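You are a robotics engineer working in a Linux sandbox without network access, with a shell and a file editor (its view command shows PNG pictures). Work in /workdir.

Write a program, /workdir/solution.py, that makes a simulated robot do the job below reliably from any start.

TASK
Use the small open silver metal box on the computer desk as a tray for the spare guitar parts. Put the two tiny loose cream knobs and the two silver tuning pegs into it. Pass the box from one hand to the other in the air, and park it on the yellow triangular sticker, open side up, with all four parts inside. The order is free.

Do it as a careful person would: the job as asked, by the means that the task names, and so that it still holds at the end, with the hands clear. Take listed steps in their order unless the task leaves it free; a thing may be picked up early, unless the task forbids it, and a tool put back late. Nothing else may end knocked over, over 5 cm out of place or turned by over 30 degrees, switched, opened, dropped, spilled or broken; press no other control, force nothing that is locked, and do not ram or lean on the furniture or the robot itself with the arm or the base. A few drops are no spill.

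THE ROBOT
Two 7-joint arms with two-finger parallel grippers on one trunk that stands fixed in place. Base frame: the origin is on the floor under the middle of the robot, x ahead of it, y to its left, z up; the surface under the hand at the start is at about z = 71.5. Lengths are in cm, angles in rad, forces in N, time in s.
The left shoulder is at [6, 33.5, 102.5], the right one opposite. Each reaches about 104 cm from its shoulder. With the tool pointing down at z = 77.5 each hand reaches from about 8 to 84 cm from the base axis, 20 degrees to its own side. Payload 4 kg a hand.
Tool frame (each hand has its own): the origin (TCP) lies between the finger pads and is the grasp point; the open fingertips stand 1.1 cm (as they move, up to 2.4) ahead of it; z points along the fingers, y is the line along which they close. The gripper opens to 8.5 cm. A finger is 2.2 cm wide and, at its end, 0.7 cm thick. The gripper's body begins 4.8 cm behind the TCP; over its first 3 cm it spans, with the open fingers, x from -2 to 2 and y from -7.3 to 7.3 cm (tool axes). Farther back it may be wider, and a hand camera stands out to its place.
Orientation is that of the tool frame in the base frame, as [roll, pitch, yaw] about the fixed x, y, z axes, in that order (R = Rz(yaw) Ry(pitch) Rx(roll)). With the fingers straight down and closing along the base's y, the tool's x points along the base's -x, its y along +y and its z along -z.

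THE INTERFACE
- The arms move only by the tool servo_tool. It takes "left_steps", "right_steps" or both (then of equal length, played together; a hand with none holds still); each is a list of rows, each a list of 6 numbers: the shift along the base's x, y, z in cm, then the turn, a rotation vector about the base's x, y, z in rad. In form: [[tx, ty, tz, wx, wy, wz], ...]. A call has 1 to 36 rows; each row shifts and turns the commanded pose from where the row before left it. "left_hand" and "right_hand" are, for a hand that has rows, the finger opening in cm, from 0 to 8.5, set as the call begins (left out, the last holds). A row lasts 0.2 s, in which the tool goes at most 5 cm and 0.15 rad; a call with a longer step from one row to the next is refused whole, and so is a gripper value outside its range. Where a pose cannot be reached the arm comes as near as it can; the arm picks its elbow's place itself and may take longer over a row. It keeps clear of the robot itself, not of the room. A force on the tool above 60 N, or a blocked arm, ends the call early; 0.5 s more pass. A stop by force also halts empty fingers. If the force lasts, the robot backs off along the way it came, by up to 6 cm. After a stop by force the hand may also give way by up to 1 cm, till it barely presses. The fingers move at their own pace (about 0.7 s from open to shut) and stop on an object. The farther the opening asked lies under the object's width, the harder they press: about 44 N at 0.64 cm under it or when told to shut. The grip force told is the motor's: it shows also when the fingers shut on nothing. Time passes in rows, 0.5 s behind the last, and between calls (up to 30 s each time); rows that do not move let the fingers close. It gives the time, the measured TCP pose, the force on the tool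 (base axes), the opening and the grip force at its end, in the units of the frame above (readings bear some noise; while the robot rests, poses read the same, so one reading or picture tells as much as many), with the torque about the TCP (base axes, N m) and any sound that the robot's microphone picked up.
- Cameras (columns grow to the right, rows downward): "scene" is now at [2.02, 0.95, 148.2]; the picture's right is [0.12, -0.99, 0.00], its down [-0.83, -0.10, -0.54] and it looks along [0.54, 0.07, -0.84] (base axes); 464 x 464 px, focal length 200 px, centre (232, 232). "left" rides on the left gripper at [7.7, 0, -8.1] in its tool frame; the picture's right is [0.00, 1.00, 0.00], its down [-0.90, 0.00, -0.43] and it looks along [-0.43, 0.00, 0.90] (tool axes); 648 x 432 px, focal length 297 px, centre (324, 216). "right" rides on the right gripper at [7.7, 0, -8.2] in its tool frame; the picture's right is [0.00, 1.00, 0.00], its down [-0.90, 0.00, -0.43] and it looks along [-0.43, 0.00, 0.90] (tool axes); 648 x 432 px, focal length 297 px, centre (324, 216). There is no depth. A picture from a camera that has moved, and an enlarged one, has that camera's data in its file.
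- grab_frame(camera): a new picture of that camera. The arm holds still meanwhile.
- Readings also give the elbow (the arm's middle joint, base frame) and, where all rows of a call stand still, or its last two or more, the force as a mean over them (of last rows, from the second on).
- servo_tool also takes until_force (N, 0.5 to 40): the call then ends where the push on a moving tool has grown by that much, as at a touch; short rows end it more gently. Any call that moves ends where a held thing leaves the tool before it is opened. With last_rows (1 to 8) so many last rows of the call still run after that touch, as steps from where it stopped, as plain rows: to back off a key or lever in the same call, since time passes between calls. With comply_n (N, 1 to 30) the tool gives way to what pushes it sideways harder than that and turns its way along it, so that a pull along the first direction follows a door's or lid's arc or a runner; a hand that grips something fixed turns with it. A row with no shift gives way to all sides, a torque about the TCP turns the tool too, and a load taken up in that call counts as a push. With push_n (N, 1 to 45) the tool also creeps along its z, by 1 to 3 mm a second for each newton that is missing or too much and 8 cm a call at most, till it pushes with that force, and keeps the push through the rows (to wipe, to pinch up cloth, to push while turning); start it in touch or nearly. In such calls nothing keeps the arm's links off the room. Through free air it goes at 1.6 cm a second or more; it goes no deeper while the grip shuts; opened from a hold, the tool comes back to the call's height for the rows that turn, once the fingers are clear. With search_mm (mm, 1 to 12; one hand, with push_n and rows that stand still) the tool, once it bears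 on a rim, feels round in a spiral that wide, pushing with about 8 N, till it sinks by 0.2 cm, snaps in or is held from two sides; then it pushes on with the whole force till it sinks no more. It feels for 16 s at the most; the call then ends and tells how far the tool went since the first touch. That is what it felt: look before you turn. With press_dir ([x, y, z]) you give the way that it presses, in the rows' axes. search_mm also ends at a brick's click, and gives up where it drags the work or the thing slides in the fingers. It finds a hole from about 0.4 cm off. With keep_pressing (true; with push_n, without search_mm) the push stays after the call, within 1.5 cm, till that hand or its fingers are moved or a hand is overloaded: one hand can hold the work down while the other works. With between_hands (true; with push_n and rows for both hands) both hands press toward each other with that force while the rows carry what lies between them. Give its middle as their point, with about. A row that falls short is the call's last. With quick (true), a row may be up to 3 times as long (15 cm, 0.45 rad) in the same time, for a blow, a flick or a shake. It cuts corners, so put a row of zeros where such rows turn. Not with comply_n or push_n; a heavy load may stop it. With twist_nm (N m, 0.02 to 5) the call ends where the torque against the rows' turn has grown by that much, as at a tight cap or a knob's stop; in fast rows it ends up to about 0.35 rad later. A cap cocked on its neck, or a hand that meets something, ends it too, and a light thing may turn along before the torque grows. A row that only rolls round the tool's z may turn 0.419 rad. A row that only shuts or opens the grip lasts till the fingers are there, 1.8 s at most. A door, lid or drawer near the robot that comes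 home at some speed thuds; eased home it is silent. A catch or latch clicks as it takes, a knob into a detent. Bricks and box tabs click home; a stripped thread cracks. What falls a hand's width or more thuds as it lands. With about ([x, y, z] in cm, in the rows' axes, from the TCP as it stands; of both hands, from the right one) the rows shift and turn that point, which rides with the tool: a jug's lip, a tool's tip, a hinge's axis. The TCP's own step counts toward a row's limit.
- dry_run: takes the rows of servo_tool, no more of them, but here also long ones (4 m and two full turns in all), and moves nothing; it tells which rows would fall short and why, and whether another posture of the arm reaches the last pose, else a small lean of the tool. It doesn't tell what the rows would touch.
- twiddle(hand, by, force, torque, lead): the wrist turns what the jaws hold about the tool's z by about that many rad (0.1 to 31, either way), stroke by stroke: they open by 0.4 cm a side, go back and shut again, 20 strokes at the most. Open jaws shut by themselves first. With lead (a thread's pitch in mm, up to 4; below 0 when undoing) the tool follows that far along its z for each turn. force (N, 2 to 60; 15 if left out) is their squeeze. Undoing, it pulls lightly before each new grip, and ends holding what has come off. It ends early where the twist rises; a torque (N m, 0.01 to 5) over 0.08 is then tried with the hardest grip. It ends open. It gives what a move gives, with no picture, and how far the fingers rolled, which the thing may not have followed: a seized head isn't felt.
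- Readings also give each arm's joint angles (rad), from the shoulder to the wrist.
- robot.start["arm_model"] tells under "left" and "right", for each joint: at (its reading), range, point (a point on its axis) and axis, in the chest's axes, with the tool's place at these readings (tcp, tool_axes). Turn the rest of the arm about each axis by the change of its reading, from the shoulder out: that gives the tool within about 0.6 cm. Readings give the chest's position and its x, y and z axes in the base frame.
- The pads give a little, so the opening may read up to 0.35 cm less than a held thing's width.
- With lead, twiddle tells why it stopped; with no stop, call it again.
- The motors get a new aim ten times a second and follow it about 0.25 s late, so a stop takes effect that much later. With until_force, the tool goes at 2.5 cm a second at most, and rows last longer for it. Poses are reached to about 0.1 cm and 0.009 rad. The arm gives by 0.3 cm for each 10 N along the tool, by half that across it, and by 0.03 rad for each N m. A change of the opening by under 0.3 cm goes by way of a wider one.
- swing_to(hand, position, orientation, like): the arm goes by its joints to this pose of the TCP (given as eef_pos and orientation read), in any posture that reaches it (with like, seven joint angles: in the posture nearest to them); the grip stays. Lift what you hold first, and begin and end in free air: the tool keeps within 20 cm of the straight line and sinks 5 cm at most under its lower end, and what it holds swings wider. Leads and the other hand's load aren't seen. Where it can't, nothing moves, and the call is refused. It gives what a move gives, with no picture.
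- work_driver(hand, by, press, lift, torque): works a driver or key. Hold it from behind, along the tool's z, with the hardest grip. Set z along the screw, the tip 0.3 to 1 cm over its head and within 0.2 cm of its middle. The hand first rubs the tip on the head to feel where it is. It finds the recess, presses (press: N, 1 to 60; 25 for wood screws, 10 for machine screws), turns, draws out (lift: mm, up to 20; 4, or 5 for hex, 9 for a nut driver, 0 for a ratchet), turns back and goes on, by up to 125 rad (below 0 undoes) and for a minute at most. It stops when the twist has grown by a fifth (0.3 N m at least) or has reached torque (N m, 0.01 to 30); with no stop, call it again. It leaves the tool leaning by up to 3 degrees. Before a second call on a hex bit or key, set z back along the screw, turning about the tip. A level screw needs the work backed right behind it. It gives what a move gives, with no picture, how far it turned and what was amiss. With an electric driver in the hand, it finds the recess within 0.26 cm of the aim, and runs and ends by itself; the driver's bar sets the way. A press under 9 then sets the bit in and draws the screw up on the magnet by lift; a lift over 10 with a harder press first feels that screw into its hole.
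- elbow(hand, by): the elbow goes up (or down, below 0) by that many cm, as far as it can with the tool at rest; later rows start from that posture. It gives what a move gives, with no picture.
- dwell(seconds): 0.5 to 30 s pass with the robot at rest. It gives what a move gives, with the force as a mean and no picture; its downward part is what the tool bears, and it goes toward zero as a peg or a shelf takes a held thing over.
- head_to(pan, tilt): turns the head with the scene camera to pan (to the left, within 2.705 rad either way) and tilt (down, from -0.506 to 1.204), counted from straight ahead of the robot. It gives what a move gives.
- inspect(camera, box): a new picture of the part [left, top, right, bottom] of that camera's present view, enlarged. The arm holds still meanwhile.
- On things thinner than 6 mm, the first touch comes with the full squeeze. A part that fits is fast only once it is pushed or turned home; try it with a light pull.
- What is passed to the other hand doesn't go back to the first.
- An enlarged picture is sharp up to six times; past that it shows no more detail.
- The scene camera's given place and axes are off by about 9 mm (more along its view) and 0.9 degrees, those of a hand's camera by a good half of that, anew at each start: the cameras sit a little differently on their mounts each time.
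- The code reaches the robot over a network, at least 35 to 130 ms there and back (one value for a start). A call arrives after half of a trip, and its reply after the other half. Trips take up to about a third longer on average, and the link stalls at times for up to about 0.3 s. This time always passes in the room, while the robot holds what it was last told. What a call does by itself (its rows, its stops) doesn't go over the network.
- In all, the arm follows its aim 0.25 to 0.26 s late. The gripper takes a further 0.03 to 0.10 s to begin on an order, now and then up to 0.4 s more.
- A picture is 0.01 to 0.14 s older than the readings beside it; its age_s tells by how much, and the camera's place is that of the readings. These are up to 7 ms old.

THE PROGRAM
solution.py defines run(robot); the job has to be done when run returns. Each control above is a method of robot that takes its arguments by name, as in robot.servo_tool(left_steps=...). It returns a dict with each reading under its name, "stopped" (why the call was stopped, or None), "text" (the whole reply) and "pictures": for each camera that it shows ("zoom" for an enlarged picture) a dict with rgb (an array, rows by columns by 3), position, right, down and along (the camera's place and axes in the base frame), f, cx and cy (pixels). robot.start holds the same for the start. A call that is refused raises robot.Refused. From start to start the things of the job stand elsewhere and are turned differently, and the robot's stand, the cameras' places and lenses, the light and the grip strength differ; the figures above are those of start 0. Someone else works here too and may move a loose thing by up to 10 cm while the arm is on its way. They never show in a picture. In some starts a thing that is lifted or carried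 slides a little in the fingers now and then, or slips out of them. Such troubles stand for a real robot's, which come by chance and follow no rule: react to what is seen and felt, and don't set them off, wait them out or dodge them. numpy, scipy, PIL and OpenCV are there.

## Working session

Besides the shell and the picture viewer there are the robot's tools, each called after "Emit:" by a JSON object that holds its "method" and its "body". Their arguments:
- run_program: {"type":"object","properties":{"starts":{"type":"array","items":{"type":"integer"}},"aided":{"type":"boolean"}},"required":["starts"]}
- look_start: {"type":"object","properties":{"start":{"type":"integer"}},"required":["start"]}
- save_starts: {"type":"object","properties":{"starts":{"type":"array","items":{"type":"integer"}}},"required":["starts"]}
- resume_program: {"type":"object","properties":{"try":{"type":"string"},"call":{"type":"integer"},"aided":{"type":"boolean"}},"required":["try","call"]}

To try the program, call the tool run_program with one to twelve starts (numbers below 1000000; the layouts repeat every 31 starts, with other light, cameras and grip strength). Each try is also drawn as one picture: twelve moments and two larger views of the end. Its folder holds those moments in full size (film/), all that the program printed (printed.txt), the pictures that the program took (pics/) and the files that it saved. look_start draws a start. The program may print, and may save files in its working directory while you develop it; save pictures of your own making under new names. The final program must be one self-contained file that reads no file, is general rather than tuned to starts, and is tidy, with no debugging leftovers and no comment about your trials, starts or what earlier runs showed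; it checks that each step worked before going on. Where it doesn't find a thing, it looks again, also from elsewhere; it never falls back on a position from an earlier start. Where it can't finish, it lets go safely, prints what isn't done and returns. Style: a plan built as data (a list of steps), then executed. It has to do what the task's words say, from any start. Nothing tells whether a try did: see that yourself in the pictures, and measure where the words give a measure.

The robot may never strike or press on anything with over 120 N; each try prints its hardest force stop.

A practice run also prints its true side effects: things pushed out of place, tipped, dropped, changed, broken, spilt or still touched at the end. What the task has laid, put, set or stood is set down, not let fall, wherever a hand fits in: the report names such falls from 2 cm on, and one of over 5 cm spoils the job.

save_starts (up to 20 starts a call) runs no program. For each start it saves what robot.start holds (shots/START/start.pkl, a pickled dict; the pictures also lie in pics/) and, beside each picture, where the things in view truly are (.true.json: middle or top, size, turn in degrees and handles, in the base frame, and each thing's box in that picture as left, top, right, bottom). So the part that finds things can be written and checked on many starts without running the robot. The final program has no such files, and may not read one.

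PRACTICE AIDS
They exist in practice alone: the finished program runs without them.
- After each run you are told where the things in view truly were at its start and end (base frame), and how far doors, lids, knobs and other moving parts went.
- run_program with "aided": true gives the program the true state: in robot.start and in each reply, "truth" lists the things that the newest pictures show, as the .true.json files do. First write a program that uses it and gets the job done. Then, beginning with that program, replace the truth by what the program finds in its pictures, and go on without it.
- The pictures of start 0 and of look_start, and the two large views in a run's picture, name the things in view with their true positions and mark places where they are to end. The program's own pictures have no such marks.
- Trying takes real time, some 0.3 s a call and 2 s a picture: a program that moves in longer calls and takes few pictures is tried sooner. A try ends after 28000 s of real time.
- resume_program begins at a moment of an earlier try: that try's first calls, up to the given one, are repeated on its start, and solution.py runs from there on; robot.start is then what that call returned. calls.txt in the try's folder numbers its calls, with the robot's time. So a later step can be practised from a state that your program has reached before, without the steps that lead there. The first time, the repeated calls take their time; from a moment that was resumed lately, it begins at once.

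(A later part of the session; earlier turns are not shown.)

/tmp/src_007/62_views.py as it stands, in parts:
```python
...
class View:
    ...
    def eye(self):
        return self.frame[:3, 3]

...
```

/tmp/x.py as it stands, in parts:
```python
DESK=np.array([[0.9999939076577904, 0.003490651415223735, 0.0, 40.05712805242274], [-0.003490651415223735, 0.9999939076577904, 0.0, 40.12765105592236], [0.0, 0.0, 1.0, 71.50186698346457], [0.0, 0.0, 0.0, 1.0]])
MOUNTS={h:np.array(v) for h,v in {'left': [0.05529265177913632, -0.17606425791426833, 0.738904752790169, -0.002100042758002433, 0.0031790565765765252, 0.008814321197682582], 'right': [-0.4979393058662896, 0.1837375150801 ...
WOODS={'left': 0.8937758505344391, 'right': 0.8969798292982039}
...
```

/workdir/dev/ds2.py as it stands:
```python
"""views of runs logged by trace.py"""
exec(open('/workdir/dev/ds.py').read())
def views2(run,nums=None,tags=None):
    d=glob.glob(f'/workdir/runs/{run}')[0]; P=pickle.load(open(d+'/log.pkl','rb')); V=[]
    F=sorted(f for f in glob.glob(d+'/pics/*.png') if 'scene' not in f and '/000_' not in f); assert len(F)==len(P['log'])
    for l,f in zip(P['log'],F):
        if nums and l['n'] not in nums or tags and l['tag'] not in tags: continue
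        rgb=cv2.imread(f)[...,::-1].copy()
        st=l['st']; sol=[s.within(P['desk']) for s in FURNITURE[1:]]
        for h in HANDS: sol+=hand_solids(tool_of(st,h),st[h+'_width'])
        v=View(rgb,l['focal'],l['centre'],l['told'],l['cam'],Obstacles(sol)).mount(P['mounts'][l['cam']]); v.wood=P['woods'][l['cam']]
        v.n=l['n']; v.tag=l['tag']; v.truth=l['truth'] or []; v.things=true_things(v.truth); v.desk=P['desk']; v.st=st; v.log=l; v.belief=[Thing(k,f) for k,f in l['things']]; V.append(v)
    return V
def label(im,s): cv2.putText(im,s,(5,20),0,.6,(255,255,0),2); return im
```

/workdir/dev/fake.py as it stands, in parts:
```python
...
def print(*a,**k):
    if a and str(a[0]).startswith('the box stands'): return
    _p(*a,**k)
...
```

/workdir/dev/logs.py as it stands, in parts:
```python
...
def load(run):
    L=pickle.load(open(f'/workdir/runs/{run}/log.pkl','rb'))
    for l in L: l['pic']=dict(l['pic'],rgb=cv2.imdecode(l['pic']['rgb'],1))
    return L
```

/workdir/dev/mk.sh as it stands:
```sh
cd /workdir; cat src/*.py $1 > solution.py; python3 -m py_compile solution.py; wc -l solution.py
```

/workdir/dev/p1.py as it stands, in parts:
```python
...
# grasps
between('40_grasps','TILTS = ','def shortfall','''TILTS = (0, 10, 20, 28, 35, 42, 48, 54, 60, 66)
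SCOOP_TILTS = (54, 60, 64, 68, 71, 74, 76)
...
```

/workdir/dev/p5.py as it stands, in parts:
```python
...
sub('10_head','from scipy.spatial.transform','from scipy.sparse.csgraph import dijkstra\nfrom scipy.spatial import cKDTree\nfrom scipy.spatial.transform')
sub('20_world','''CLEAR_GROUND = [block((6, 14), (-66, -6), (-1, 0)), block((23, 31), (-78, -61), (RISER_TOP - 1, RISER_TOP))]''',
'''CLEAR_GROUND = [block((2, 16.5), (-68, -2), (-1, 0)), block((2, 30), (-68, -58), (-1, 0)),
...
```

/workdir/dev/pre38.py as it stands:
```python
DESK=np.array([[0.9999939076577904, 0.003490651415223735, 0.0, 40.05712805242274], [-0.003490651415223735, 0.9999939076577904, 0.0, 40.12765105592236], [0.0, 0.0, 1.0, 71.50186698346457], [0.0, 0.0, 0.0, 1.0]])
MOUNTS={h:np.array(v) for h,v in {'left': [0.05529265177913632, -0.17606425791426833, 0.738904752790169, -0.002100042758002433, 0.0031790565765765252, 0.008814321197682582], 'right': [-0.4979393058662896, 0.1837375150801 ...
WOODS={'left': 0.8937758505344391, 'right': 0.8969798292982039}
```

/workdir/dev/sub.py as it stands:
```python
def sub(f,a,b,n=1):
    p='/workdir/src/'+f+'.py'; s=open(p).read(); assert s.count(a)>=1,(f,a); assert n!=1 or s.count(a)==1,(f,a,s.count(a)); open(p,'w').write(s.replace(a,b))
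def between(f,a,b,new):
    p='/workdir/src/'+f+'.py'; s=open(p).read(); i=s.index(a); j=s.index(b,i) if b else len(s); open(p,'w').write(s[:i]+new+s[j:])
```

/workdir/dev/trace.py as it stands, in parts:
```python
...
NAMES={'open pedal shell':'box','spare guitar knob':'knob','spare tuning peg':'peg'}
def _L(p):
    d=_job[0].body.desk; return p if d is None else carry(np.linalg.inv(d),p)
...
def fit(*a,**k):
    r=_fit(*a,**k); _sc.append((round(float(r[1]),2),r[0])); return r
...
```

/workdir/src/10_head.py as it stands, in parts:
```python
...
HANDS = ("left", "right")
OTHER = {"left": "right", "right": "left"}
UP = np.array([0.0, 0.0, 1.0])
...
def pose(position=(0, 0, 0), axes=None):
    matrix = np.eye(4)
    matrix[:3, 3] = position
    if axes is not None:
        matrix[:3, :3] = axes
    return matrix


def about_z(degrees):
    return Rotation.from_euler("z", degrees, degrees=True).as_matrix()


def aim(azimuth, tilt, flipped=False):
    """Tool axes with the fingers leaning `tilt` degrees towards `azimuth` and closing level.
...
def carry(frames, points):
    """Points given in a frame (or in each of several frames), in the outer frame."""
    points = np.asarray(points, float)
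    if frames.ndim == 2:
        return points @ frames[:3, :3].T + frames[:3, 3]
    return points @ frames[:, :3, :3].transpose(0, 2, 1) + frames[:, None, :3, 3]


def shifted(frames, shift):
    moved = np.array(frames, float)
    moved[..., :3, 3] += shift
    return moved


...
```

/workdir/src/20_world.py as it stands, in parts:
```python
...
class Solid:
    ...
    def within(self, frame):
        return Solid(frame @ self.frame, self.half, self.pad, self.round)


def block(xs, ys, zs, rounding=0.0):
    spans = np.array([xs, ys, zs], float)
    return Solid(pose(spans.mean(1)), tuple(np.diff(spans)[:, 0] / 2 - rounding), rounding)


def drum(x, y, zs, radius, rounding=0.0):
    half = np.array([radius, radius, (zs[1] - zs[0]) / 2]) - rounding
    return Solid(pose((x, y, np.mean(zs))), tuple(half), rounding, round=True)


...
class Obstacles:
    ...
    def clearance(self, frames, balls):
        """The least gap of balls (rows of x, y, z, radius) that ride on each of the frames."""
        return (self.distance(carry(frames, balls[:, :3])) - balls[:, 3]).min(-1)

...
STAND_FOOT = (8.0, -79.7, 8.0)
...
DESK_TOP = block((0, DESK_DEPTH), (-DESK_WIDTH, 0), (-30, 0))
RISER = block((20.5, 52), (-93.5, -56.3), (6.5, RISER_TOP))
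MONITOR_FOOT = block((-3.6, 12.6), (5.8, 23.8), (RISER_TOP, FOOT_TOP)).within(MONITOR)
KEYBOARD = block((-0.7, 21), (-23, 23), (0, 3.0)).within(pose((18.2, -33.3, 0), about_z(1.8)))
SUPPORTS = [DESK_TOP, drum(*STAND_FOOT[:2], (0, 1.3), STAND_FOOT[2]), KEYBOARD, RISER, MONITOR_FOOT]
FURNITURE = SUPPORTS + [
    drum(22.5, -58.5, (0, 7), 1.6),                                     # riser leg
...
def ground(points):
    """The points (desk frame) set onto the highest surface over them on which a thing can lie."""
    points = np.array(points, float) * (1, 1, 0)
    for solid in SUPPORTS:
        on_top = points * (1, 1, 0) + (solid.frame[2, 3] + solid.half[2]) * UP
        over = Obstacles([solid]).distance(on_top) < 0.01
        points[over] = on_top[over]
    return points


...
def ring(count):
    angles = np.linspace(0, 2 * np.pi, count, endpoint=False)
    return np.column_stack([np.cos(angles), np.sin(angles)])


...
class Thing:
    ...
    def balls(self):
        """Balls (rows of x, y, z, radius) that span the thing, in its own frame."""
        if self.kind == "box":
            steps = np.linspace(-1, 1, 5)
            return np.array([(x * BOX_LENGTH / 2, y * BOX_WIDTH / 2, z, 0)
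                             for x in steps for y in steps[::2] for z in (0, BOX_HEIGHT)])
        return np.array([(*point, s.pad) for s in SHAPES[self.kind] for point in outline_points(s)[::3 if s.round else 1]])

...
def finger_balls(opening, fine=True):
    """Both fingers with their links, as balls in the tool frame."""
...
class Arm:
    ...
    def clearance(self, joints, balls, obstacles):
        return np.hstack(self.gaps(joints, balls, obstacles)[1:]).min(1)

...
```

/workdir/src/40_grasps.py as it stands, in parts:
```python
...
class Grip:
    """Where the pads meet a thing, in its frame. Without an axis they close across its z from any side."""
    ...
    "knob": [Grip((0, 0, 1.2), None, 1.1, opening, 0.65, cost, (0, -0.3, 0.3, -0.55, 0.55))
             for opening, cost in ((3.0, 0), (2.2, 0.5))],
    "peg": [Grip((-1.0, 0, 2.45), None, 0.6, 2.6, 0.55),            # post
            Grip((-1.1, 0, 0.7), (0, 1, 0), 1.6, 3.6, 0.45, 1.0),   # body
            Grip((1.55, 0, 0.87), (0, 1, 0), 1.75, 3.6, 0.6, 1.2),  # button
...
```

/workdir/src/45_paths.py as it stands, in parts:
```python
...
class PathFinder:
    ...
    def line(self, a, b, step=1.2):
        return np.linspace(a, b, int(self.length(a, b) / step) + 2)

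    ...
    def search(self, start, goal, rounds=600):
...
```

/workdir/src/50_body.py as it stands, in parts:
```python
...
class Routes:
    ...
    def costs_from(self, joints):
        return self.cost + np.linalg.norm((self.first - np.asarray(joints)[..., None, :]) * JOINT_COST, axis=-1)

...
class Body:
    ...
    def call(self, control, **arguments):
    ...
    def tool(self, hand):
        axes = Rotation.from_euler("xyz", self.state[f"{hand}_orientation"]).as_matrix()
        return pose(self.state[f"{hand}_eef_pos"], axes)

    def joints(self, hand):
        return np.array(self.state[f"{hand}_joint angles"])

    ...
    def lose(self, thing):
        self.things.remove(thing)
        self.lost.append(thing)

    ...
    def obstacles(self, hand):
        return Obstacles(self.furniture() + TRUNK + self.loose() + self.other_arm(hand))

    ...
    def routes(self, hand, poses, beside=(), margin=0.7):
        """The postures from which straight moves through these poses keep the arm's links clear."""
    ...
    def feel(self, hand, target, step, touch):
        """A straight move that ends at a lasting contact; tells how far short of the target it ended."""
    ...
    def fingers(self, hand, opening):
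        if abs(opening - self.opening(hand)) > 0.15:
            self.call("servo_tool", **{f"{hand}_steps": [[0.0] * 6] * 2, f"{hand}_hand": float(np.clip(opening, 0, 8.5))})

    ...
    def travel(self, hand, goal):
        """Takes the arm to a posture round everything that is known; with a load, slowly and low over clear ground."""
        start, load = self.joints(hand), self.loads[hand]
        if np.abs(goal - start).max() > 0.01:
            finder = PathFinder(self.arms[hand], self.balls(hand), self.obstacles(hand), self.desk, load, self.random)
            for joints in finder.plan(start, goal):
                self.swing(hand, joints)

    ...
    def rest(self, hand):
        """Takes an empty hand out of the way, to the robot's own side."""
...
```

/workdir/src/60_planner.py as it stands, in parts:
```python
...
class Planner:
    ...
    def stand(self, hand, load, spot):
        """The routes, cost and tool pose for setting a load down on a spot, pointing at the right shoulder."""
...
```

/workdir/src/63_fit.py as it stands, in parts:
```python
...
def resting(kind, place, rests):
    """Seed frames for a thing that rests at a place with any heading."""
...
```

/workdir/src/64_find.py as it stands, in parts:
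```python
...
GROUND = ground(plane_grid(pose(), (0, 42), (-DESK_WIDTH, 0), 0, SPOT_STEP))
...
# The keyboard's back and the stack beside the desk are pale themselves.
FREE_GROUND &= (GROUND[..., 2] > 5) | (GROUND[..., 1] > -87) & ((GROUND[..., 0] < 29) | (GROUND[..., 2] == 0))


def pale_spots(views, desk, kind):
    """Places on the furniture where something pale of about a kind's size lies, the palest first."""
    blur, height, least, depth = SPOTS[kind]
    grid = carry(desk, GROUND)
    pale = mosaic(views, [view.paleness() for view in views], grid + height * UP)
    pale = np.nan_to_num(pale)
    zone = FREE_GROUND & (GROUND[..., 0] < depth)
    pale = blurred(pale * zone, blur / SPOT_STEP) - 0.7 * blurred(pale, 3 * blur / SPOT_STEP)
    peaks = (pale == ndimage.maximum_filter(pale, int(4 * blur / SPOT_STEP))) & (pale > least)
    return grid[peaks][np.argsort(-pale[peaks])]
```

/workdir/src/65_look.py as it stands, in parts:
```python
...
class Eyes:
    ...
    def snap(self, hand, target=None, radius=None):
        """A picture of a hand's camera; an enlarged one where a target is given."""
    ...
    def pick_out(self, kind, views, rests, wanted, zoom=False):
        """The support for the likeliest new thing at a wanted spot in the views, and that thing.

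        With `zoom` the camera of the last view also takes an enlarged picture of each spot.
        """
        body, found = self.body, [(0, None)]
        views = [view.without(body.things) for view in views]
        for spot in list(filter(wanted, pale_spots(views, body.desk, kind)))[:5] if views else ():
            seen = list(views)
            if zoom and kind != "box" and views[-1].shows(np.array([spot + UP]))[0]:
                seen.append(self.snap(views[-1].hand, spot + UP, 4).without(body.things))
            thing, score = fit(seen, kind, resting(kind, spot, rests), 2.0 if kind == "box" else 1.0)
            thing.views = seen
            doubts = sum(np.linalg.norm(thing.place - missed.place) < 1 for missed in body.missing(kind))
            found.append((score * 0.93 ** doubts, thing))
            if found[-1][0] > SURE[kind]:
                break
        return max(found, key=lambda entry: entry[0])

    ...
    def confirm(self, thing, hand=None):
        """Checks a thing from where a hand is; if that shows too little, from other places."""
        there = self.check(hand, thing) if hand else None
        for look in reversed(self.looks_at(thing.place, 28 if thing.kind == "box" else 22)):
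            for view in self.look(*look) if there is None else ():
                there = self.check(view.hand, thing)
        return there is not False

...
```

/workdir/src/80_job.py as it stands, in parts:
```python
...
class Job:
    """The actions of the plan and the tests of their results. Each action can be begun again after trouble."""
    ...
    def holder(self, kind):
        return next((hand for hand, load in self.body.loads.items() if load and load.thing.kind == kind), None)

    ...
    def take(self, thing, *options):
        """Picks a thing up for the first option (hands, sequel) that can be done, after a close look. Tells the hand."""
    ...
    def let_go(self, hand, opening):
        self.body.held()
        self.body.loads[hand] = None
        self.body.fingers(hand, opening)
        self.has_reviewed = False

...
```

View /tmp/k1.png

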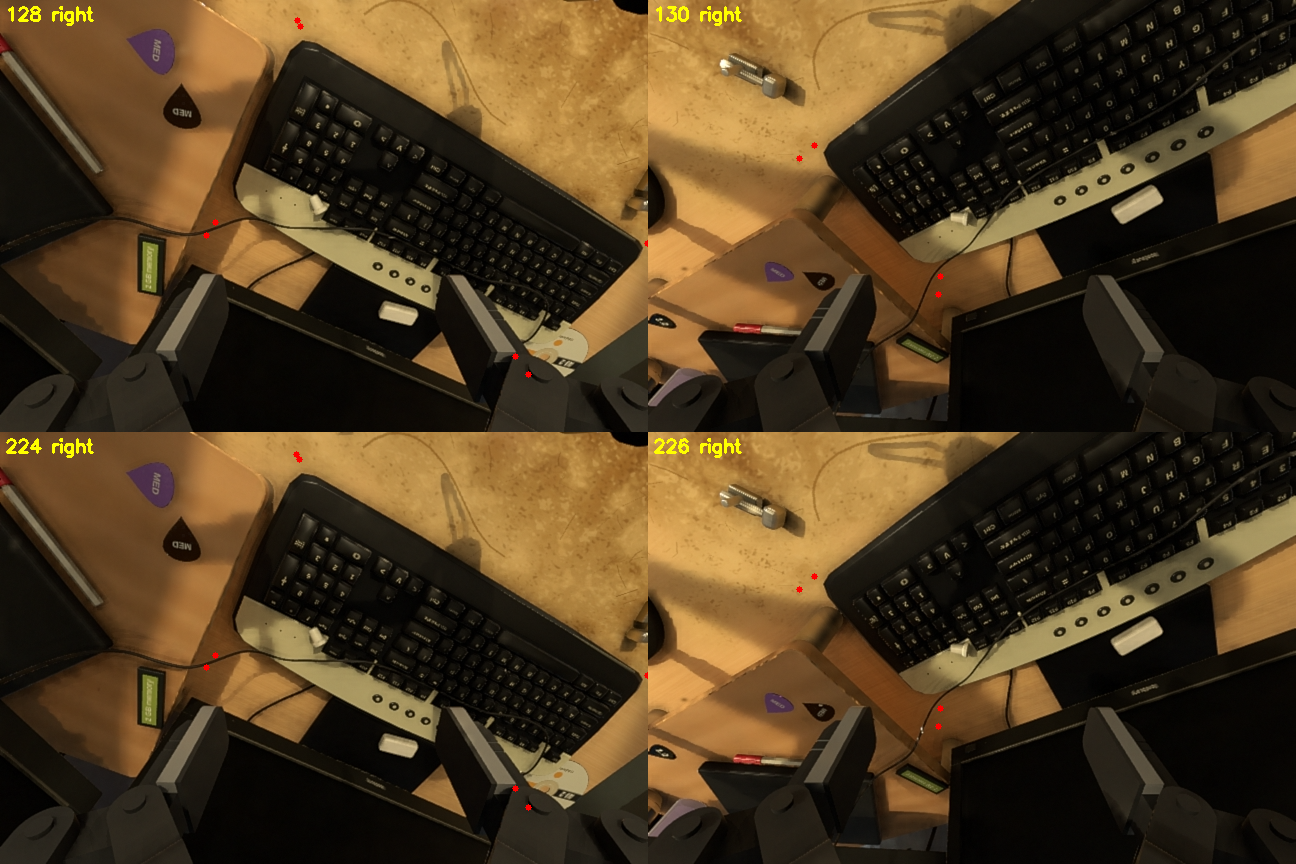

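```bash
cd /workdir; export OMP_NUM_THREADS=1; cat > dev/k2.py <<'E'
exec(open('/workdir/dev/ds2.py').read())
K={}
for d in glob.glob('/workdir/runs/009_*'):
    P=pickle.load(open(d+'/log.pkl','rb'))
    for l in P['log']:
        for t in l['truth'] or []:
            K.setdefault(t['name'],[]).append((carry(np.linalg.inv(P['desk']),t['centre']),t))
for k,v in sorted(K.items(),key=lambda kv:kv[1][0][0][0]):
    p=np.median([x[0] for x in v],0)
    if 15<p[0]<45 and -58<p[1]<0: print(k,p,len(v),{a:b for a,b in v[0][1].items() if a not in('name','centre','box')})
E
python3 dev/k2.py | cut -c1-200
```

```text
control key [ 20.9 -14.1   2.1] 432 {'handles': [[60.9, 25.9, 73.9]], 'moves': 'slides', 'axis': [0.07, 0.01, -1.0], 'now': -0.0, 'shut_open': [0.0, 0.3]}
function key [ 21.  -16.4   2.1] 445 {'handles': [[61.0, 23.6, 73.9]], 'moves': 'slides', 'axis': [0.07, 0.01, -1.0], 'now': -0.0, 'shut_open': [0.0, 0.3]}
alt key [ 21.11 -18.7    2.09] 445 {'handles': [[61.1, 21.3, 73.9]], 'moves': 'slides', 'axis': [0.07, 0.01, -1.0], 'now': -0.0, 'shut_open': [0.0, 0.3]}
space key [ 21.4  -25.5    1.99] 344 {'handles': [[61.3, 14.5, 73.8]], 'moves': 'slides', 'axis': [0.07, 0.01, -1.0], 'now': -0.0, 'shut_open': [0.0, 0.3]}
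second alt key [ 21.66 -32.3    1.99] 131 {'handles': [[61.6, 7.7, 73.8]], 'moves': 'slides', 'axis': [0.07, 0.01, -1.0], 'now': -0.0, 'shut_open': [0.0, 0.3]}
system key [ 21.76 -34.6    1.99] 149 {'handles': [[61.7, 5.4, 73.8]], 'moves': 'slides', 'axis': [0.07, 0.01, -1.0], 'now': -0.0, 'shut_open': [0.0, 0.3]}
menu key [ 21.8  -36.9    1.99] 173 {'handles': [[61.8, 3.1, 73.8]], 'moves': 'slides', 'axis': [0.07, 0.01, -1.0], 'now': -0.0, 'shut_open': [0.0, 0.3]}
second control key [ 21.9  -39.2    1.99] 167 {'handles': [[61.8, 0.9, 73.8]], 'moves': 'slides', 'axis': [0.07, 0.01, -1.0], 'now': -0.0, 'shut_open': [0.0, 0.3]}
back arrow key [ 22.   -41.7    1.99] 136 {'handles': [[61.9, -1.6, 73.8]], 'moves': 'slides', 'axis': [0.07, 0.01, -1.0], 'now': -0.0, 'shut_open': [0.0, 0.3]}
down arrow key [ 22.   -43.5    1.99] 93 {'handles': [[62.0, -3.5, 73.8]], 'moves': 'slides', 'axis': [0.07, 0.01, -1.0], 'now': -0.0, 'shut_open': [0.0, 0.3]}
forward arrow key [ 22.1  -45.3    1.99] 98 {'handles': [[62.1, -5.3, 73.8]], 'moves': 'slides', 'axis': [0.07, 0.01, -1.0], 'now': -0.0, 'shut_open': [0.0, 0.3]}
keypad zero key [ 22.2  -48.5    1.99] 132 {'handles': [[62.2, -8.5, 73.8]], 'moves': 'slides', 'axis': [0.07, 0.01, -1.0], 'now': -0.0, 'shut_open': [0.0, 0.3]}
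keypad period key [ 22.3  -51.2    1.99] 137 {'handles': [[62.3, -11.2, 73.8]], 'moves': 'slides', 'axis': [0.07, 0.01, -1.0], 'now': -0.0, 'shut_open': [0.0, 0.3]}
shift key [ 22.8 -15.    2.2] 409 {'handles': [[62.7, 25.0, 74.0]], 'moves': 'slides', 'axis': [0.07, 0.01, -1.0], 'now': -0.0, 'shut_open': [0.0, 0.3]}
letter z key [ 22.9  -17.9    2.19] 392 {'handles': [[62.9, 22.1, 74.0]], 'moves': 'slides', 'axis': [0.07, 0.01, -1.0], 'now': -0.0, 'shut_open': [0.0, 0.3]}
letter x key [ 22.9  -19.8    2.19] 282 {'handles': [[62.9, 20.2, 74.0]], 'moves': 'slides', 'axis': [0.07, 0.01, -1.0], 'now': -0.0, 'shut_open': [0.0, 0.3]}
letter c key [ 23.   -21.6    2.19] 240 {'handles': [[63.0, 18.4, 74.0]], 'moves': 'slides', 'axis': [0.07, 0.01, -1.0], 'now': -0.0, 'shut_open': [0.0, 0.3]}
letter v key [ 23.1  -23.4    2.19] 181 {'handles': [[63.1, 16.6, 74.0]], 'moves': 'slides', 'axis': [0.07, 0.01, -1.0], 'now': -0.0, 'shut_open': [0.0, 0.3]}
letter b key [ 23.2  -25.2    2.19] 162 {'handles': [[63.1, 14.8, 74.0]], 'moves': 'slides', 'axis': [0.07, 0.01, -1.0], 'now': -0.0, 'shut_open': [0.0, 0.3]}
letter n key [ 23.2  -27.     2.19] 158 {'handles': [[63.2, 13.0, 74.0]], 'moves': 'slides', 'axis': [0.07, 0.01, -1.0], 'now': -0.0, 'shut_open': [0.0, 0.3]}
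letter m key [ 23.3  -28.9    2.19] 105 {'handles': [[63.3, 11.2, 74.0]], 'moves': 'slides', 'axis': [0.07, 0.01, -1.0], 'now': -0.0, 'shut_open': [0.0, 0.3]}
keypad enter key [ 23.3  -53.     1.99] 85 {'handles': [[63.3, -13.0, 73.8]], 'moves': 'slides', 'axis': [0.07, 0.01, -1.0], 'now': -0.0, 'shut_open': [0.0, 0.3]}
comma key [ 23.4  -30.7    2.19] 79 {'handles': [[63.3, 9.3, 74.0]], 'moves': 'slides', 'axis': [0.07, 0.01, -1.0], 'now': -0.0, 'shut_open': [0.0, 0.3]}
period key [ 23.46 -32.5    2.19] 96 {'handles': [[63.4, 7.5, 74.0]], 'moves': 'slides', 'axis': [0.07, 0.01, -1.0], 'now': -0.0, 'shut_open': [0.0, 0.3]}
slash key [ 23.56 -34.3    2.2 ] 85 {'handles': [[63.5, 5.7, 74.0]], 'moves': 'slides', 'axis': [0.07, 0.01, -1.0], 'now': -0.0, 'shut_open': [0.0, 0.3]}
second shift key [ 23.67 -37.75   2.1 ] 51 {'handles': [[63.6, 2.3, 73.9]], 'moves': 'slides', 'axis': [0.07, 0.01, -1.0], 'now': -0.0, 'shut_open': [0.0, 0.3]}
up arrow key [ 23.8  -43.4    2.09] 80 {'handles': [[63.8, -3.4, 73.9]], 'moves': 'slides', 'axis': [0.07, 0.01, -1.0], 'now': -0.0, 'shut_open': [0.0, 0.3]}
keypad one key [ 24.   -47.5    2.09] 41 {'handles': [[64.0, -7.5, 73.9]], 'moves': 'slides', 'axis': [0.07, 0.01, -1.0], 'now': -0.0, 'shut_open': [0.0, 0.3]}
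keypad two key [ 24.1  -49.3    2.09] 44 {'handles': [[64.1, -9.3, 73.9]], 'moves': 'slides', 'axis': [0.07, 0.01, -1.0], 'now': -0.0, 'shut_open': [0.0, 0.3]}
keypad three key [ 24.1  -51.1    2.09] 52 {'handles': [[64.1, -11.1, 73.9]], 'moves': 'slides', 'axis': [0.07, 0.01, -1.0], 'now': -0.0, 'shut_open': [0.0, 0.3]}
caps lock key [ 24.6 -14.5   2.3] 268 {'handles': [[64.5, 25.5, 74.1]], 'moves': 'slides', 'axis': [0.07, 0.01, -1.0], 'now': -0.0, 'shut_open': [0.0, 0.3]}
letter a key [ 24.7 -17.    2.3] 267 {'handles': [[64.6, 23.0, 74.1]], 'moves': 'slides', 'axis': [0.07, 0.01, -1.0], 'now': -0.0, 'shut_open': [0.0, 0.3]}
letter s key [ 24.7  -18.8    2.29] 143 {'handles': [[64.7, 21.2, 74.1]], 'moves': 'slides', 'axis': [0.07, 0.01, -1.0], 'now': -0.0, 'shut_open': [0.0, 0.3]}
letter d key [ 24.8  -20.6    2.29] 68 {'handles': [[64.8, 19.4, 74.1]], 'moves': 'slides', 'axis': [0.07, 0.01, -1.0], 'now': -0.0, 'shut_open': [0.0, 0.3]}
letter f key [ 24.9  -22.4    2.29] 43 {'handles': [[64.8, 17.6, 74.1]], 'moves': 'slides', 'axis': [0.07, 0.01, -1.0], 'now': -0.0, 'shut_open': [0.0, 0.3]}
letter g key [ 24.9  -24.2    2.29] 38 {'handles': [[64.9, 15.8, 74.1]], 'moves': 'slides', 'axis': [0.07, 0.01, -1.0], 'now': -0.0, 'shut_open': [0.0, 0.3]}
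letter h key [ 25.   -26.1    2.29] 10 {'handles': [[65.0, 13.9, 74.1]], 'moves': 'slides', 'axis': [0.07, 0.01, -1.0], 'now': -0.0, 'shut_open': [0.0, 0.3]}
letter j key [ 25.1  -27.9    2.29] 8 {'handles': [[60.1, 17.1, 74.1]], 'moves': 'slides', 'axis': [0.07, 0.01, -1.0], 'now': -0.0, 'shut_open': [0.0, 0.3]}
letter k key [ 25.17 -29.57   2.3 ] 2 {'handles': [[60.1, 15.3, 74.1]], 'moves': 'slides', 'axis': [0.07, 0.01, -1.0], 'now': -0.0, 'shut_open': [0.0, 0.3]}
letter l key [ 25.25 -31.24   2.3 ] 2 {'handles': [[60.2, 13.5, 74.1]], 'moves': 'slides', 'axis': [0.07, 0.01, -1.0], 'now': -0.0, 'shut_open': [0.0, 0.3]}
semicolon key [ 25.36 -33.34   2.3 ] 14 {'handles': [[65.3, 6.7, 74.1]], 'moves': 'slides', 'axis': [0.07, 0.01, -1.0], 'now': -0.0, 'shut_open': [0.0, 0.3]}
quote key [ 25.37 -35.14   2.3 ] 17 {'handles': [[65.3, 4.9, 74.1]], 'moves': 'slides', 'axis': [0.07, 0.01, -1.0], 'now': -0.0, 'shut_open': [0.0, 0.3]}
enter key [ 25.58 -38.14   2.3 ] 31 {'handles': [[65.4, 1.9, 74.1]], 'moves': 'slides', 'axis': [0.07, 0.01, -1.0], 'now': -0.0, 'shut_open': [0.0, 0.3]}
keypad four key [ 25.8  -47.4    2.29] 4 {'handles': [[65.8, -7.4, 74.1]], 'moves': 'slides', 'axis': [0.07, 0.01, -1.0], 'now': -0.0, 'shut_open': [0.0, 0.3]}
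keypad five key [ 25.9  -49.2    2.19] 4 {'handles': [[65.9, -9.2, 74.0]], 'moves': 'slides', 'axis': [0.07, 0.01, -1.0], 'now': -0.0, 'shut_open': [0.0, 0.3]}
keypad six key [ 26.12 -51.14   2.2 ] 1 {'handles': [[65.9, -11.1, 74.0]], 'moves': 'slides', 'axis': [0.07, 0.01, -1.0], 'now': -0.0, 'shut_open': [0.0, 0.3]}
tab key [ 26.4  -14.24   2.5 ] 195 {'handles': [[66.3, 25.8, 74.3]], 'moves': 'slides', 'axis': [0.07, 0.01, -1.0], 'now': -0.0, 'shut_open': [0.0, 0.3]}
letter q key [ 26.5 -16.4   2.5] 92 {'handles': [[66.4, 23.6, 74.3]], 'moves': 'slides', 'axis': [0.07, 0.01, -1.0], 'now': -0.0, 'shut_open': [0.0, 0.3]}
letter w key [ 26.5  -18.3    2.49] 58 {'handles': [[66.5, 21.8, 74.3]], 'moves': 'slides', 'axis': [0.07, 0.01, -1.0], 'now': -0.0, 'shut_open': [0.0, 0.3]}
letter e key [ 26.61 -20.13   2.5 ] 9 {'handles': [[66.6, 19.9, 74.3]], 'moves': 'slides', 'axis': [0.07, 0.01, -1.0], 'now': -0.0, 'shut_open': [0.0, 0.3]}
letter r key [ 26.72 -21.93   2.5 ] 8 {'handles': [[66.6, 18.1, 74.3]], 'moves': 'slides', 'axis': [0.07, 0.01, -1.0], 'now': -0.0, 'shut_open': [0.0, 0.3]}
letter t key [ 26.7  -23.7    2.39] 13 {'handles': [[66.7, 16.3, 74.2]], 'moves': 'slides', 'axis': [0.07, 0.01, -1.0], 'now': -0.0, 'shut_open': [0.0, 0.3]}
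letter y key [ 26.8  -25.5    2.39] 9 {'handles': [[61.8, 14.5, 74.2]], 'moves': 'slides', 'axis': [0.07, 0.01, -1.0], 'now': -0.0, 'shut_open': [0.0, 0.3]}
letter u key [ 26.9  -27.4    2.39] 8 {'handles': [[61.8, 17.6, 74.2]], 'moves': 'slides', 'axis': [0.07, 0.01, -1.0], 'now': -0.0, 'shut_open': [0.0, 0.3]}
computer keyboard [ 27.06 -33.3    1.3 ] 57 {'size': [45.8, 19.0, 2.5], 'yaw': -88.0, 'tilt': 0, 'foot_top_z': [71.5, 74.1]}
keypad plus key [ 27.   -52.82   2.29] 4 {'handles': [[66.9, -12.9, 74.1]], 'moves': 'slides', 'axis': [0.07, 0.01, -1.0], 'now': -0.0, 'shut_open': [0.0, 0.3]}
opening bracket key [ 27.16 -34.63   2.4 ] 7 {'handles': [[67.1, 5.4, 74.2]], 'moves': 'slides', 'axis': [0.07, 0.01, -1.0], 'now': -0.0, 'shut_open': [0.0, 0.3]}
closing bracket key [ 27.27 -36.43   2.4 ] 11 {'handles': [[67.2, 3.6, 74.2]], 'moves': 'slides', 'axis': [0.07, 0.01, -1.0], 'now': -0.0, 'shut_open': [0.0, 0.3]}
backslash key [ 27.3  -38.7    2.39] 18 {'handles': [[67.3, 1.3, 74.2]], 'moves': 'slides', 'axis': [0.07, 0.01, -1.0], 'now': -0.0, 'shut_open': [0.0, 0.3]}
delete key [ 27.4  -41.4    2.39] 15 {'handles': [[67.4, -1.4, 74.2]], 'moves': 'slides', 'axis': [0.07, 0.01, -1.0], 'now': -0.0, 'shut_open': [0.0, 0.3]}
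end key [ 27.5  -43.3    2.39] 11 {'handles': [[62.5, 1.7, 74.2]], 'moves': 'slides', 'axis': [0.07, 0.01, -1.0], 'now': -0.0, 'shut_open': [0.0, 0.3]}
page-down key [ 27.5  -45.1    2.39] 1 {'handles': [[62.5, -0.1, 74.2]], 'moves': 'slides', 'axis': [0.07, 0.01, -1.0], 'now': -0.0, 'shut_open': [0.0, 0.3]}
keypad seven key [ 27.6  -47.4    2.39] 3 {'handles': [[62.6, -2.4, 74.2]], 'moves': 'slides', 'axis': [0.07, 0.01, -1.0], 'now': -0.0, 'shut_open': [0.0, 0.3]}
keypad eight key [ 27.7  -49.2    2.39] 3 {'handles': [[62.7, -4.2, 74.2]], 'moves': 'slides', 'axis': [0.07, 0.01, -1.0], 'now': -0.0, 'shut_open': [0.0, 0.3]}
keypad nine key [ 27.8  -51.     2.39] 3 {'handles': [[62.8, -6.0, 74.2]], 'moves': 'slides', 'axis': [0.07, 0.01, -1.0], 'now': -0.0, 'shut_open': [0.0, 0.3]}
backtick key [ 28.29 -13.6    2.6 ] 104 {'handles': [[68.1, 26.4, 74.4]], 'moves': 'slides', 'axis': [0.07, 0.01, -1.0], 'now': -0.0, 'shut_open': [0.0, 0.3]}
one key [ 28.3  -15.51   2.6 ] 32 {'handles': [[68.2, 24.5, 74.4]], 'moves': 'slides', 'axis': [0.07, 0.01, -1.0], 'now': -0.0, 'shut_open': [0.0, 0.3]}
two key [ 28.3  -17.33   2.6 ] 7 {'handles': [[68.3, 22.7, 74.4]], 'moves': 'slides', 'axis': [0.07, 0.01, -1.0], 'now': -0.0, 'shut_open': [0.0, 0.3]}
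three key [ 28.41 -19.13   2.6 ] 10 {'handles': [[68.3, 20.9, 74.4]], 'moves': 'slides', 'axis': [0.07, 0.01, -1.0], 'now': -0.0, 'shut_open': [0.0, 0.3]}
four key [ 28.42 -20.93   2.6 ] 10 {'handles': [[68.4, 19.1, 74.4]], 'moves': 'slides', 'axis': [0.07, 0.01, -1.0], 'now': -0.0, 'shut_open': [0.0, 0.3]}
five key [ 28.52 -22.73   2.6 ] 7 {'handles': [[68.5, 17.3, 74.4]], 'moves': 'slides', 'axis': [0.07, 0.01, -1.0], 'now': -0.0, 'shut_open': [0.0, 0.3]}
six key [ 28.63 -24.53   2.6 ] 2 {'handles': [[68.6, 15.5, 74.4]], 'moves': 'slides', 'axis': [0.07, 0.01, -1.0], 'now': -0.0, 'shut_open': [0.0, 0.3]}
equals key [ 29.07 -35.53   2.5 ] 2 {'handles': [[69.0, 4.5, 74.3]], 'moves': 'slides', 'axis': [0.07, 0.01, -1.0], 'now': -0.0, 'shut_open': [0.0, 0.3]}
backspace key [ 29.18 -38.23   2.5 ] 4 {'handles': [[69.1, 1.8, 74.3]], 'moves': 'slides', 'axis': [0.07, 0.01, -1.0], 'now': -0.0, 'shut_open': [0.0, 0.3]}
insert key [ 29.2  -41.4    2.49] 11 {'handles': [[64.2, 3.6, 74.3]], 'moves': 'slides', 'axis': [0.07, 0.01, -1.0], 'now': -0.0, 'shut_open': [0.0, 0.3]}
home key [ 29.3  -43.2    2.49] 9 {'handles': [[64.3, 1.8, 74.3]], 'moves': 'slides', 'axis': [0.07, 0.01, -1.0], 'now': -0.0, 'shut_open': [0.0, 0.3]}
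number lock key [ 29.4  -47.3    2.49] 3 {'handles': [[64.4, -2.3, 74.3]], 'moves': 'slides', 'axis': [0.07, 0.01, -1.0], 'now': -0.0, 'shut_open': [0.0, 0.3]}
keypad slash key [ 29.5  -49.1    2.49] 3 {'handles': [[64.5, -4.1, 74.3]], 'moves': 'slides', 'axis': [0.07, 0.01, -1.0], 'now': -0.0, 'shut_open': [0.0, 0.3]}
keypad star key [ 29.6  -50.9    2.49] 2 {'handles': [[64.6, -5.9, 74.3]], 'moves': 'slides', 'axis': [0.07, 0.01, -1.0], 'now': -0.0, 'shut_open': [0.0, 0.3]}
keypad minus key [ 29.83 -52.72   2.5 ] 3 {'handles': [[69.6, -12.7, 74.3]], 'moves': 'slides', 'axis': [0.07, 0.01, -1.0], 'now': -0.0, 'shut_open': [0.0, 0.3]}
escape key [ 30.49 -13.52   2.8 ] 11 {'handles': [[70.4, 26.5, 74.6]], 'moves': 'slides', 'axis': [0.07, 0.01, -1.0], 'now': -0.0, 'shut_open': [0.0, 0.3]}
spare guitar knob [ 29.8  -47.3    2.69] 1483 {'size': [1.5, 1.5, 1.8], 'yaw': -90.0, 'tilt': 0, 'foot_top_z': [81.4, 83.2]}
f-one key [ 30.5  -17.22   2.8 ] 8 {'handles': [[70.5, 22.8, 74.6]], 'moves': 'slides', 'axis': [0.07, 0.01, -1.0], 'now': -0.0, 'shut_open': [0.0, 0.3]}
f-two key [ 30.61 -19.02   2.7 ] 9 {'handles': [[70.6, 21.0, 74.5]], 'moves': 'slides', 'axis': [0.07, 0.01, -1.0], 'now': -0.0, 'shut_open': [0.0, 0.3]}
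f-three key [ 30.72 -20.82   2.7 ] 7 {'handles': [[70.6, 19.2, 74.5]], 'moves': 'slides', 'axis': [0.07, 0.01, -1.0], 'now': -0.0, 'shut_open': [0.0, 0.3]}
f-four key [ 30.72 -22.62   2.7 ] 6 {'handles': [[70.7, 17.4, 74.5]], 'moves': 'slides', 'axis': [0.07, 0.01, -1.0], 'now': -0.0, 'shut_open': [0.0, 0.3]}
f-eleven key [ 31.37 -37.22   2.7 ] 3 {'handles': [[71.3, 2.8, 74.5]], 'moves': 'slides', 'axis': [0.07, 0.01, -1.0], 'now': -0.0, 'shut_open': [0.0, 0.3]}
headphone cord [ 33.29 -41.6    7.3 ] 48 {'corners': [[76.6, -24.5, 99.5], [77.2, 28.9, 72.0], [68.6, 23.0, 74.5], [76.6, -24.5, 99.5]], 'top_z': 99.5}
driver disc [36.46 -6.1   0.1 ] 69 {'size': [12.0, 12.0, 0.1], 'yaw': -78.0, 'tilt': 0, 'foot_top_z': [71.5, 71.7]}
headphone jack [37.58 -9.35  0.5 ] 18 {'size': [3.4, 0.7, 0.7], 'yaw': 82.0, 'tilt': 2, 'foot_top_z': [71.6, 72.4]}
eraser [ 39.25 -30.69   1.8 ] 32 {'size': [4.6, 2.2, 1.2], 'yaw': -78.0, 'tilt': 0, 'foot_top_z': [72.7, 73.9]}
memory module [ 41.3  -57.98   8.7 ] 19 {'size': [6.2, 2.2, 0.5], 'yaw': -165.0, 'tilt': 0, 'foot_top_z': [80.0, 80.5]}
```

```bash
cd /workdir; export OMP_NUM_THREADS=1; cat > /tmp/e.py <<'E'
import sys; sys.path.insert(0,'dev')
from sub import *
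sub('20_world','''KEYBOARD = block((-0.7, 21), (-23, 23), (0, 3.0)).within(pose((18.2, -33.3, 0), about_z(1.8)))
SUPPORTS = [DESK_TOP, drum(*STAND_FOOT[:2], (0, 1.3), STAND_FOOT[2]), KEYBOARD, RISER, MONITOR_FOOT]
''','''KEY_TOPS = pose((27.1, -33.3, 2.75), Rotation.from_euler("yz", (-3.9, 2), degrees=True).as_matrix())
KEYBOARD = [part.within(KEY_TOPS) for part in (
    block((-9.6, 9.5), (-23, 23), (-4, -0.8)),
    block((-6.4, 2.8), (-20.6, 20.6), (-1, 0)), block((2.8, 5), (-12.5, 20.6), (-1, 0)))]
SUPPORTS = [DESK_TOP, drum(*STAND_FOOT[:2], (0, 1.3), STAND_FOOT[2]), *KEYBOARD, RISER, MONITOR_FOOT]
''')
sub('20_world','''        on_top = points * (1, 1, 0) + (solid.frame[2, 3] + solid.half[2]) * UP
''','''        normal, top = solid.frame[:3, 2], carry(solid.frame, solid.half[2] * UP)
        on_top = points + ((top - points) @ normal / normal[2])[..., None] * UP
''')
sub('40_grasps','''             for opening, cost in ((3.0, 0), (2.2, 0.5))],
''','''             for opening, cost in ((3.0, 0), (2.2, 0.5))]
    + [Grip((0, 0, 0.9), (0, 0, 1), 1.8, 3.4, 0.45, 1.0)],          # both ends
''')
E
python3 /tmp/e.py
cat > dev/x2.py <<'E'
def setup(robot):
    job=Job(robot); b=job.body; b.desk=DESK; job.eyes.mounts=MOUNTS; job.eyes.woods=WOODS; b.sticker=carry(DESK,(14,-7,0))
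    for h in HANDS: job.eyes.snap(h)
    b.things=[Thing('box',b.desk@pose((14,-7,0),about_z(54)))]
    return job,b,job.eyes
def _run(robot):
    job,b,e=setup(robot); K=b.desk@KEY_TOPS
    b.things+=[Thing('peg',b.desk@pose((5.2,-46.8,0))),Thing('peg',b.desk@pose((12.5,-23.7,0)))]
    for h,pts in(('right',[(-8.6,-18),(-7.6,-18),(-10.2,-18),(4.5,-17),(7,-16),(-8,-22)]),('left',[(-8.8,12),(-7.6,12),(7,10),(0,22)])):
      b.rest(OTHER[h]); b.fingers(h,0)
      for u,v in pts:
        try:
            best=None
            for az in range(0,360,15):
              for t in(0,10,20,30):
                ax=aim(az,t); T=pose(carry(K,(u,v,0))-2.4*ax[:,2],ax); A=shifted(T,2*UP)
                if abs(abs(ax[0,1])-1)>.05 and t==0 or t and abs(ax[0,1])>.3: continue
                if b.obstacles(h).clearance(A,b.balls(h))<1: continue
                r=b.routes(h,[A,T])
                if len(r):
                    c=r.costs_from(b.joints(h)).min()+t/3
                    if not best or c<best[0]: best=c,r,T,A
            if not best: print('none',u,v); continue
            c,r,T,A=best; b.travel(h,r.best(b.joints(h))); b.line(h,shifted(T,.5*UP),.5)
            short=b.feel(h,shifted(T,-3*UP),.1,1.5); T=b.tool(h); P=carry(T,finger_balls(0)[:,:3]); P=P[P[:,2]<P[:,2].min()+.1]; Q=carry(np.linalg.inv(K),P)
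            print('probe',u,v,'short %.2f'%short,'z %.2f'%(P[:,2].min()-b.desk[2,3]),'rel %.2f'%Q[:,2].min(),Q.min(0)[:2],Q.max(0)[:2],b.state[h+'_contact_force'])
            b.line(h,A,.8)
        except Trouble as tr: print(tr)
E
cat dev/pre38.py dev/trace.py dev/x2.py > /tmp/x.py; sh dev/mk.sh /tmp/x.py
```

```text
2257 solution.py
```

Emit:
{"method": "resume_program", "body": {"try": "009_start38", "call": 118, "aided": true}}

```text
start 38: the program ran to its end; ended at 405 s after 59 calls; force stops 0; side effects: none; picture: runs/012_start38/film.png
truly, at the start (base frame, cm): spare guitar knob middle [70.3, -34.4, 82.3], turned -90.0 degrees; open pedal shell middle [46.3, 1.9, 73.3], turned 98.0 degrees; spare guitar knob middle [69.8, -36.0, 82.3], turned -90.0 degrees; spare tuning peg middle [44.3, 18.7, 73.0], turned 14.0 degrees; spare tuning peg middle [45.2, -6.8, 73.0], turned 153.0 degrees; triangle sticker middle [55.1, 33.2, 71.5], turned -90.0 degrees; wireless microphone middle [48.2, -0.4, 91.1], turned -90.0 degrees; alt key middle [61.1, 21.3, 73.6], slid to -0.0 (shut 0.0, open 0.3); function key middle [61.0, 23.6, 73.6], slid to -0.0 (shut 0.0, open 0.3); control key middle [60.9, 25.9, 73.6], slid to -0.0 (shut 0.0, open 0.3); letter z key middle [62.9, 22.1, 73.7], slid to -0.0 (shut 0.0, open 0.3); letter x key middle [62.9, 20.3, 73.7], slid to -0.0 (shut 0.0, open 0.3); shift key middle [62.8, 25.0, 73.7], slid to -0.0 (shut 0.0, open 0.3); letter c key middle [63.0, 18.4, 73.7], slid to -0.0 (shut 0.0, open 0.3); space key middle [61.3, 14.5, 73.5], slid to -0.0 (shut 0.0, open 0.3); letter v key middle [63.1, 16.6, 73.7], slid to -0.0 (shut 0.0, open 0.3)
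truly, at the end (base frame, cm): spare guitar knob middle [70.2, -34.4, 82.3], turned -61.0 degrees; open pedal shell middle [53.9, 33.1, 73.4], turned 144.0 degrees; spare tuning peg middle [52.5, 16.3, 73.0], turned -5.0 degrees; spare tuning peg middle [45.2, -6.8, 73.0], turned 153.0 degrees; triangle sticker middle [55.1, 33.2, 71.5], turned -90.0 degrees; backtick key middle [68.2, 26.4, 74.1], slid to -0.0 (shut 0.0, open 0.3); tab key middle [66.4, 25.8, 74.0], slid to -0.0 (shut 0.0, open 0.3); caps lock key middle [64.6, 25.6, 73.8], slid to -0.0 (shut 0.0, open 0.3); one key middle [68.2, 24.6, 74.1], slid to -0.0 (shut 0.0, open 0.3); letter q key middle [66.5, 23.6, 74.0], slid to -0.0 (shut 0.0, open 0.3); shift key middle [62.8, 25.0, 73.7], slid to -0.0 (shut 0.0, open 0.3); letter a key middle [64.7, 23.0, 73.8], slid to -0.0 (shut 0.0, open 0.3); two key middle [68.3, 22.7, 74.1], slid to -0.0 (shut 0.0, open 0.3); control key middle [60.9, 25.9, 73.6], slid to -0.0 (shut 0.0, open 0.3); letter w key middle [66.5, 21.8, 74.0], slid to -0.0 (shut 0.0, open 0.3); letter z key middle [62.9, 22.1, 73.7], slid to -0.0 (shut 0.0, open 0.3)
truly, parts that move: alt key slides from 0 (shut) to 3 (open) mm: -0 at the start, -0 to -0 on the way, -0 at the end; function key slides from 0 (shut) to 3 (open) mm: -0 at the start, -0 to -0 on the way, -0 at the end; control key slides from 0 (shut) to 3 (open) mm: -0 at the start, -0 to -0 on the way, -0 at the end; letter z key slides from 0 (shut) to 3 (open) mm: -0 at the start, -0 to -0 on the way, -0 at the end; letter x key slides from 0 (shut) to 3 (open) mm: -0 at the start, -0 to -0 on the way, -0 at the end; shift key slides from 0 (shut) to 3 (open) mm: -0 at the start, -0 to -0 on the way, -0 at the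 end; letter c key slides from 0 (shut) to 3 (open) mm: -0 at the start, -0 to -0 on the way, -0 at the end; space key slides from 0 (shut) to 3 (open) mm: -0 at the start, -0 to -0 on the way, -0 at the end
probe -8.6 -18 short 2.06 z 1.23 rel -1.00 [ -9.51 -19.23] [ -7.74 -16.79] [0.0, 0.4, 0.2]
probe -7.6 -18 short 2.05 z 1.28 rel -1.02 [ -8.53 -19.22] [ -6.76 -16.78] [-0.5, 0.1, 0.1]
probe -10.2 -18 short 1.22 z 0.28 rel -1.84 [-11.19 -19.22] [ -9.43 -16.78] [-1.0, 0.0, 0.5]
probe 4.5 -17 short 2.19 z 2.05 rel -0.94 [  3.24 -17.47] [  4.14 -16.07] [0.3, -1.0, 1.0]
probe 7 -16 short 2.40 z 2.25 rel -0.92 [  5.73 -16.32] [  6.11 -15.07] [1.0, -0.1, 0.3]
none -8 -22
probe -8.8 12 short 2.10 z 1.24 rel -0.96 [-9.7  10.84] [-7.82 13.32] [-0.3, -0.5, 1.4]
probe -7.6 12 short 2.12 z 1.34 rel -0.93 [-8.27 10.89] [-6.9  13.13] [0.5, -0.2, 0.6]
probe 7 10 short 2.49 z 2.34 rel -0.83 [5.76 9.74] [ 6.14 10.99] [-0.8, -0.2, 0.6]
probe 0 22 short 2.22 z 1.97 rel -0.84 [-1.02 20.78] [ 0.73 23.22] [-0.7, 0.2, 0.2]
cpu 11 sim 405.4
```

```bash
cd /workdir; export OMP_NUM_THREADS=1; cat > /tmp/e.py <<'E'
import sys; sys.path.insert(0,'dev')
from sub import *
sub('20_world','(-4, -0.8)),','(-4, -0.9)),')
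sub('64_find','''def pale_spots(''','''def footings(desk, spot):
    """A spot at the height of each surface that lies right round it."""
    local = carry(np.linalg.inv(desk), spot)
    steps = ground(local + ring(8) @ np.eye(3)[:2])[:, 2] - local[2]
    return [spot + step * UP for step in np.unique(np.round(steps / 0.2) * 0.2)]


def pale_spots(''')
sub('65_look','''            thing, score = fit(seen, kind, resting(kind, spot, rests), 2.0 if kind == "box" else 1.0)
''','''            thing, score = max((fit(seen, kind, resting(kind, place, rests), 2.0 if kind == "box" else 1.0)
                                for place in footings(body.desk, spot)), key=lambda entry: entry[1])
''')
sub('64_find','((GROUND[..., 0] < 29) | (GROUND[..., 2] == 0))','((GROUND[..., 0] < 31.5) | (GROUND[..., 2] < 0.1))')
E
python3 /tmp/e.py
cat > dev/x3.py <<'E'
def setup(robot):
    job=Job(robot); b=job.body; b.desk=DESK; job.eyes.mounts=MOUNTS; job.eyes.woods=WOODS; b.sticker=carry(DESK,(14,-7,0))
    for h in HANDS: job.eyes.snap(h)
    D=b.desk; b.things=[Thing('box',D@pose((14,-7,0),about_z(54)),[]),Thing('peg',D@pose((5.2,-46.8,0),about_z(153))),Thing('peg',D@pose((12.5,-23.7,0),about_z(-5))),
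        Thing('knob',D@pose((30.2,-74.4,9.9))),Thing('knob',D@pose((29.7,-76.1,9.9)))]
    return job,b,job.eyes
def tell(job,kind):
    for t in _truth[0] or []:
        if NAMES.get(t['name'])==kind: print('  truth',kind,_L(np.array(t['centre'])),t['tilt'],t['yaw'])
def fetch(job,kind,thing=None):
    for i in range(4):
        try:
            if job.holder(kind): return job.holder(kind)
            t=thing if thing in job.body.things and (thing.views or job.eyes.confirm(thing)) else job.eyes.search(kind)
            thing=t; tell(job,kind)
            return job.take(t,(HANDS,job.planner.drop),(HANDS,job.planner.aside))
        except Trouble as tr: print('trouble',tr); tell(job,kind)
def drops(job,kind,thing,spots):
    b=job.body
    for x,y,h in spots:
        hand=fetch(job,kind,thing)
        if not hand: print('GAVE UP'); return
        try:
            load=b.loads[hand]; thing=load.thing
            r,_,T=job.planner.stand(hand,load,carry(b.desk,ground([(x,y,0)])[0]+h*UP))
            if T is None: print('no spot',x,y); continue
            b.rest(OTHER[hand]); b.travel(hand,r.best(b.joints(hand))); b.line(hand,T)
            job.let_go(hand,3.5); b.lose(thing); b.lost=b.lost[-1:]; b.call('dwell',seconds=1); print('dropped',kind,x,y,h)
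        except Trouble as tr: print('trouble',tr)
    return fetch(job,kind,thing)
E
cat > /tmp/r.py <<'E'
def _run(robot):
    job,b,e=setup(robot)
    print(drops(job,'knob',b.things[3],[(19,-50,3),(22,-48,3),(20,-30,4),(25,-25,3),(18,-20,3),(27,-50,4),(21,-35,3)]))
E
cat dev/pre38.py dev/trace.py dev/x3.py /tmp/r.py > /tmp/x.py; sh dev/mk.sh /tmp/x.py
```

```text
2270 solution.py
```

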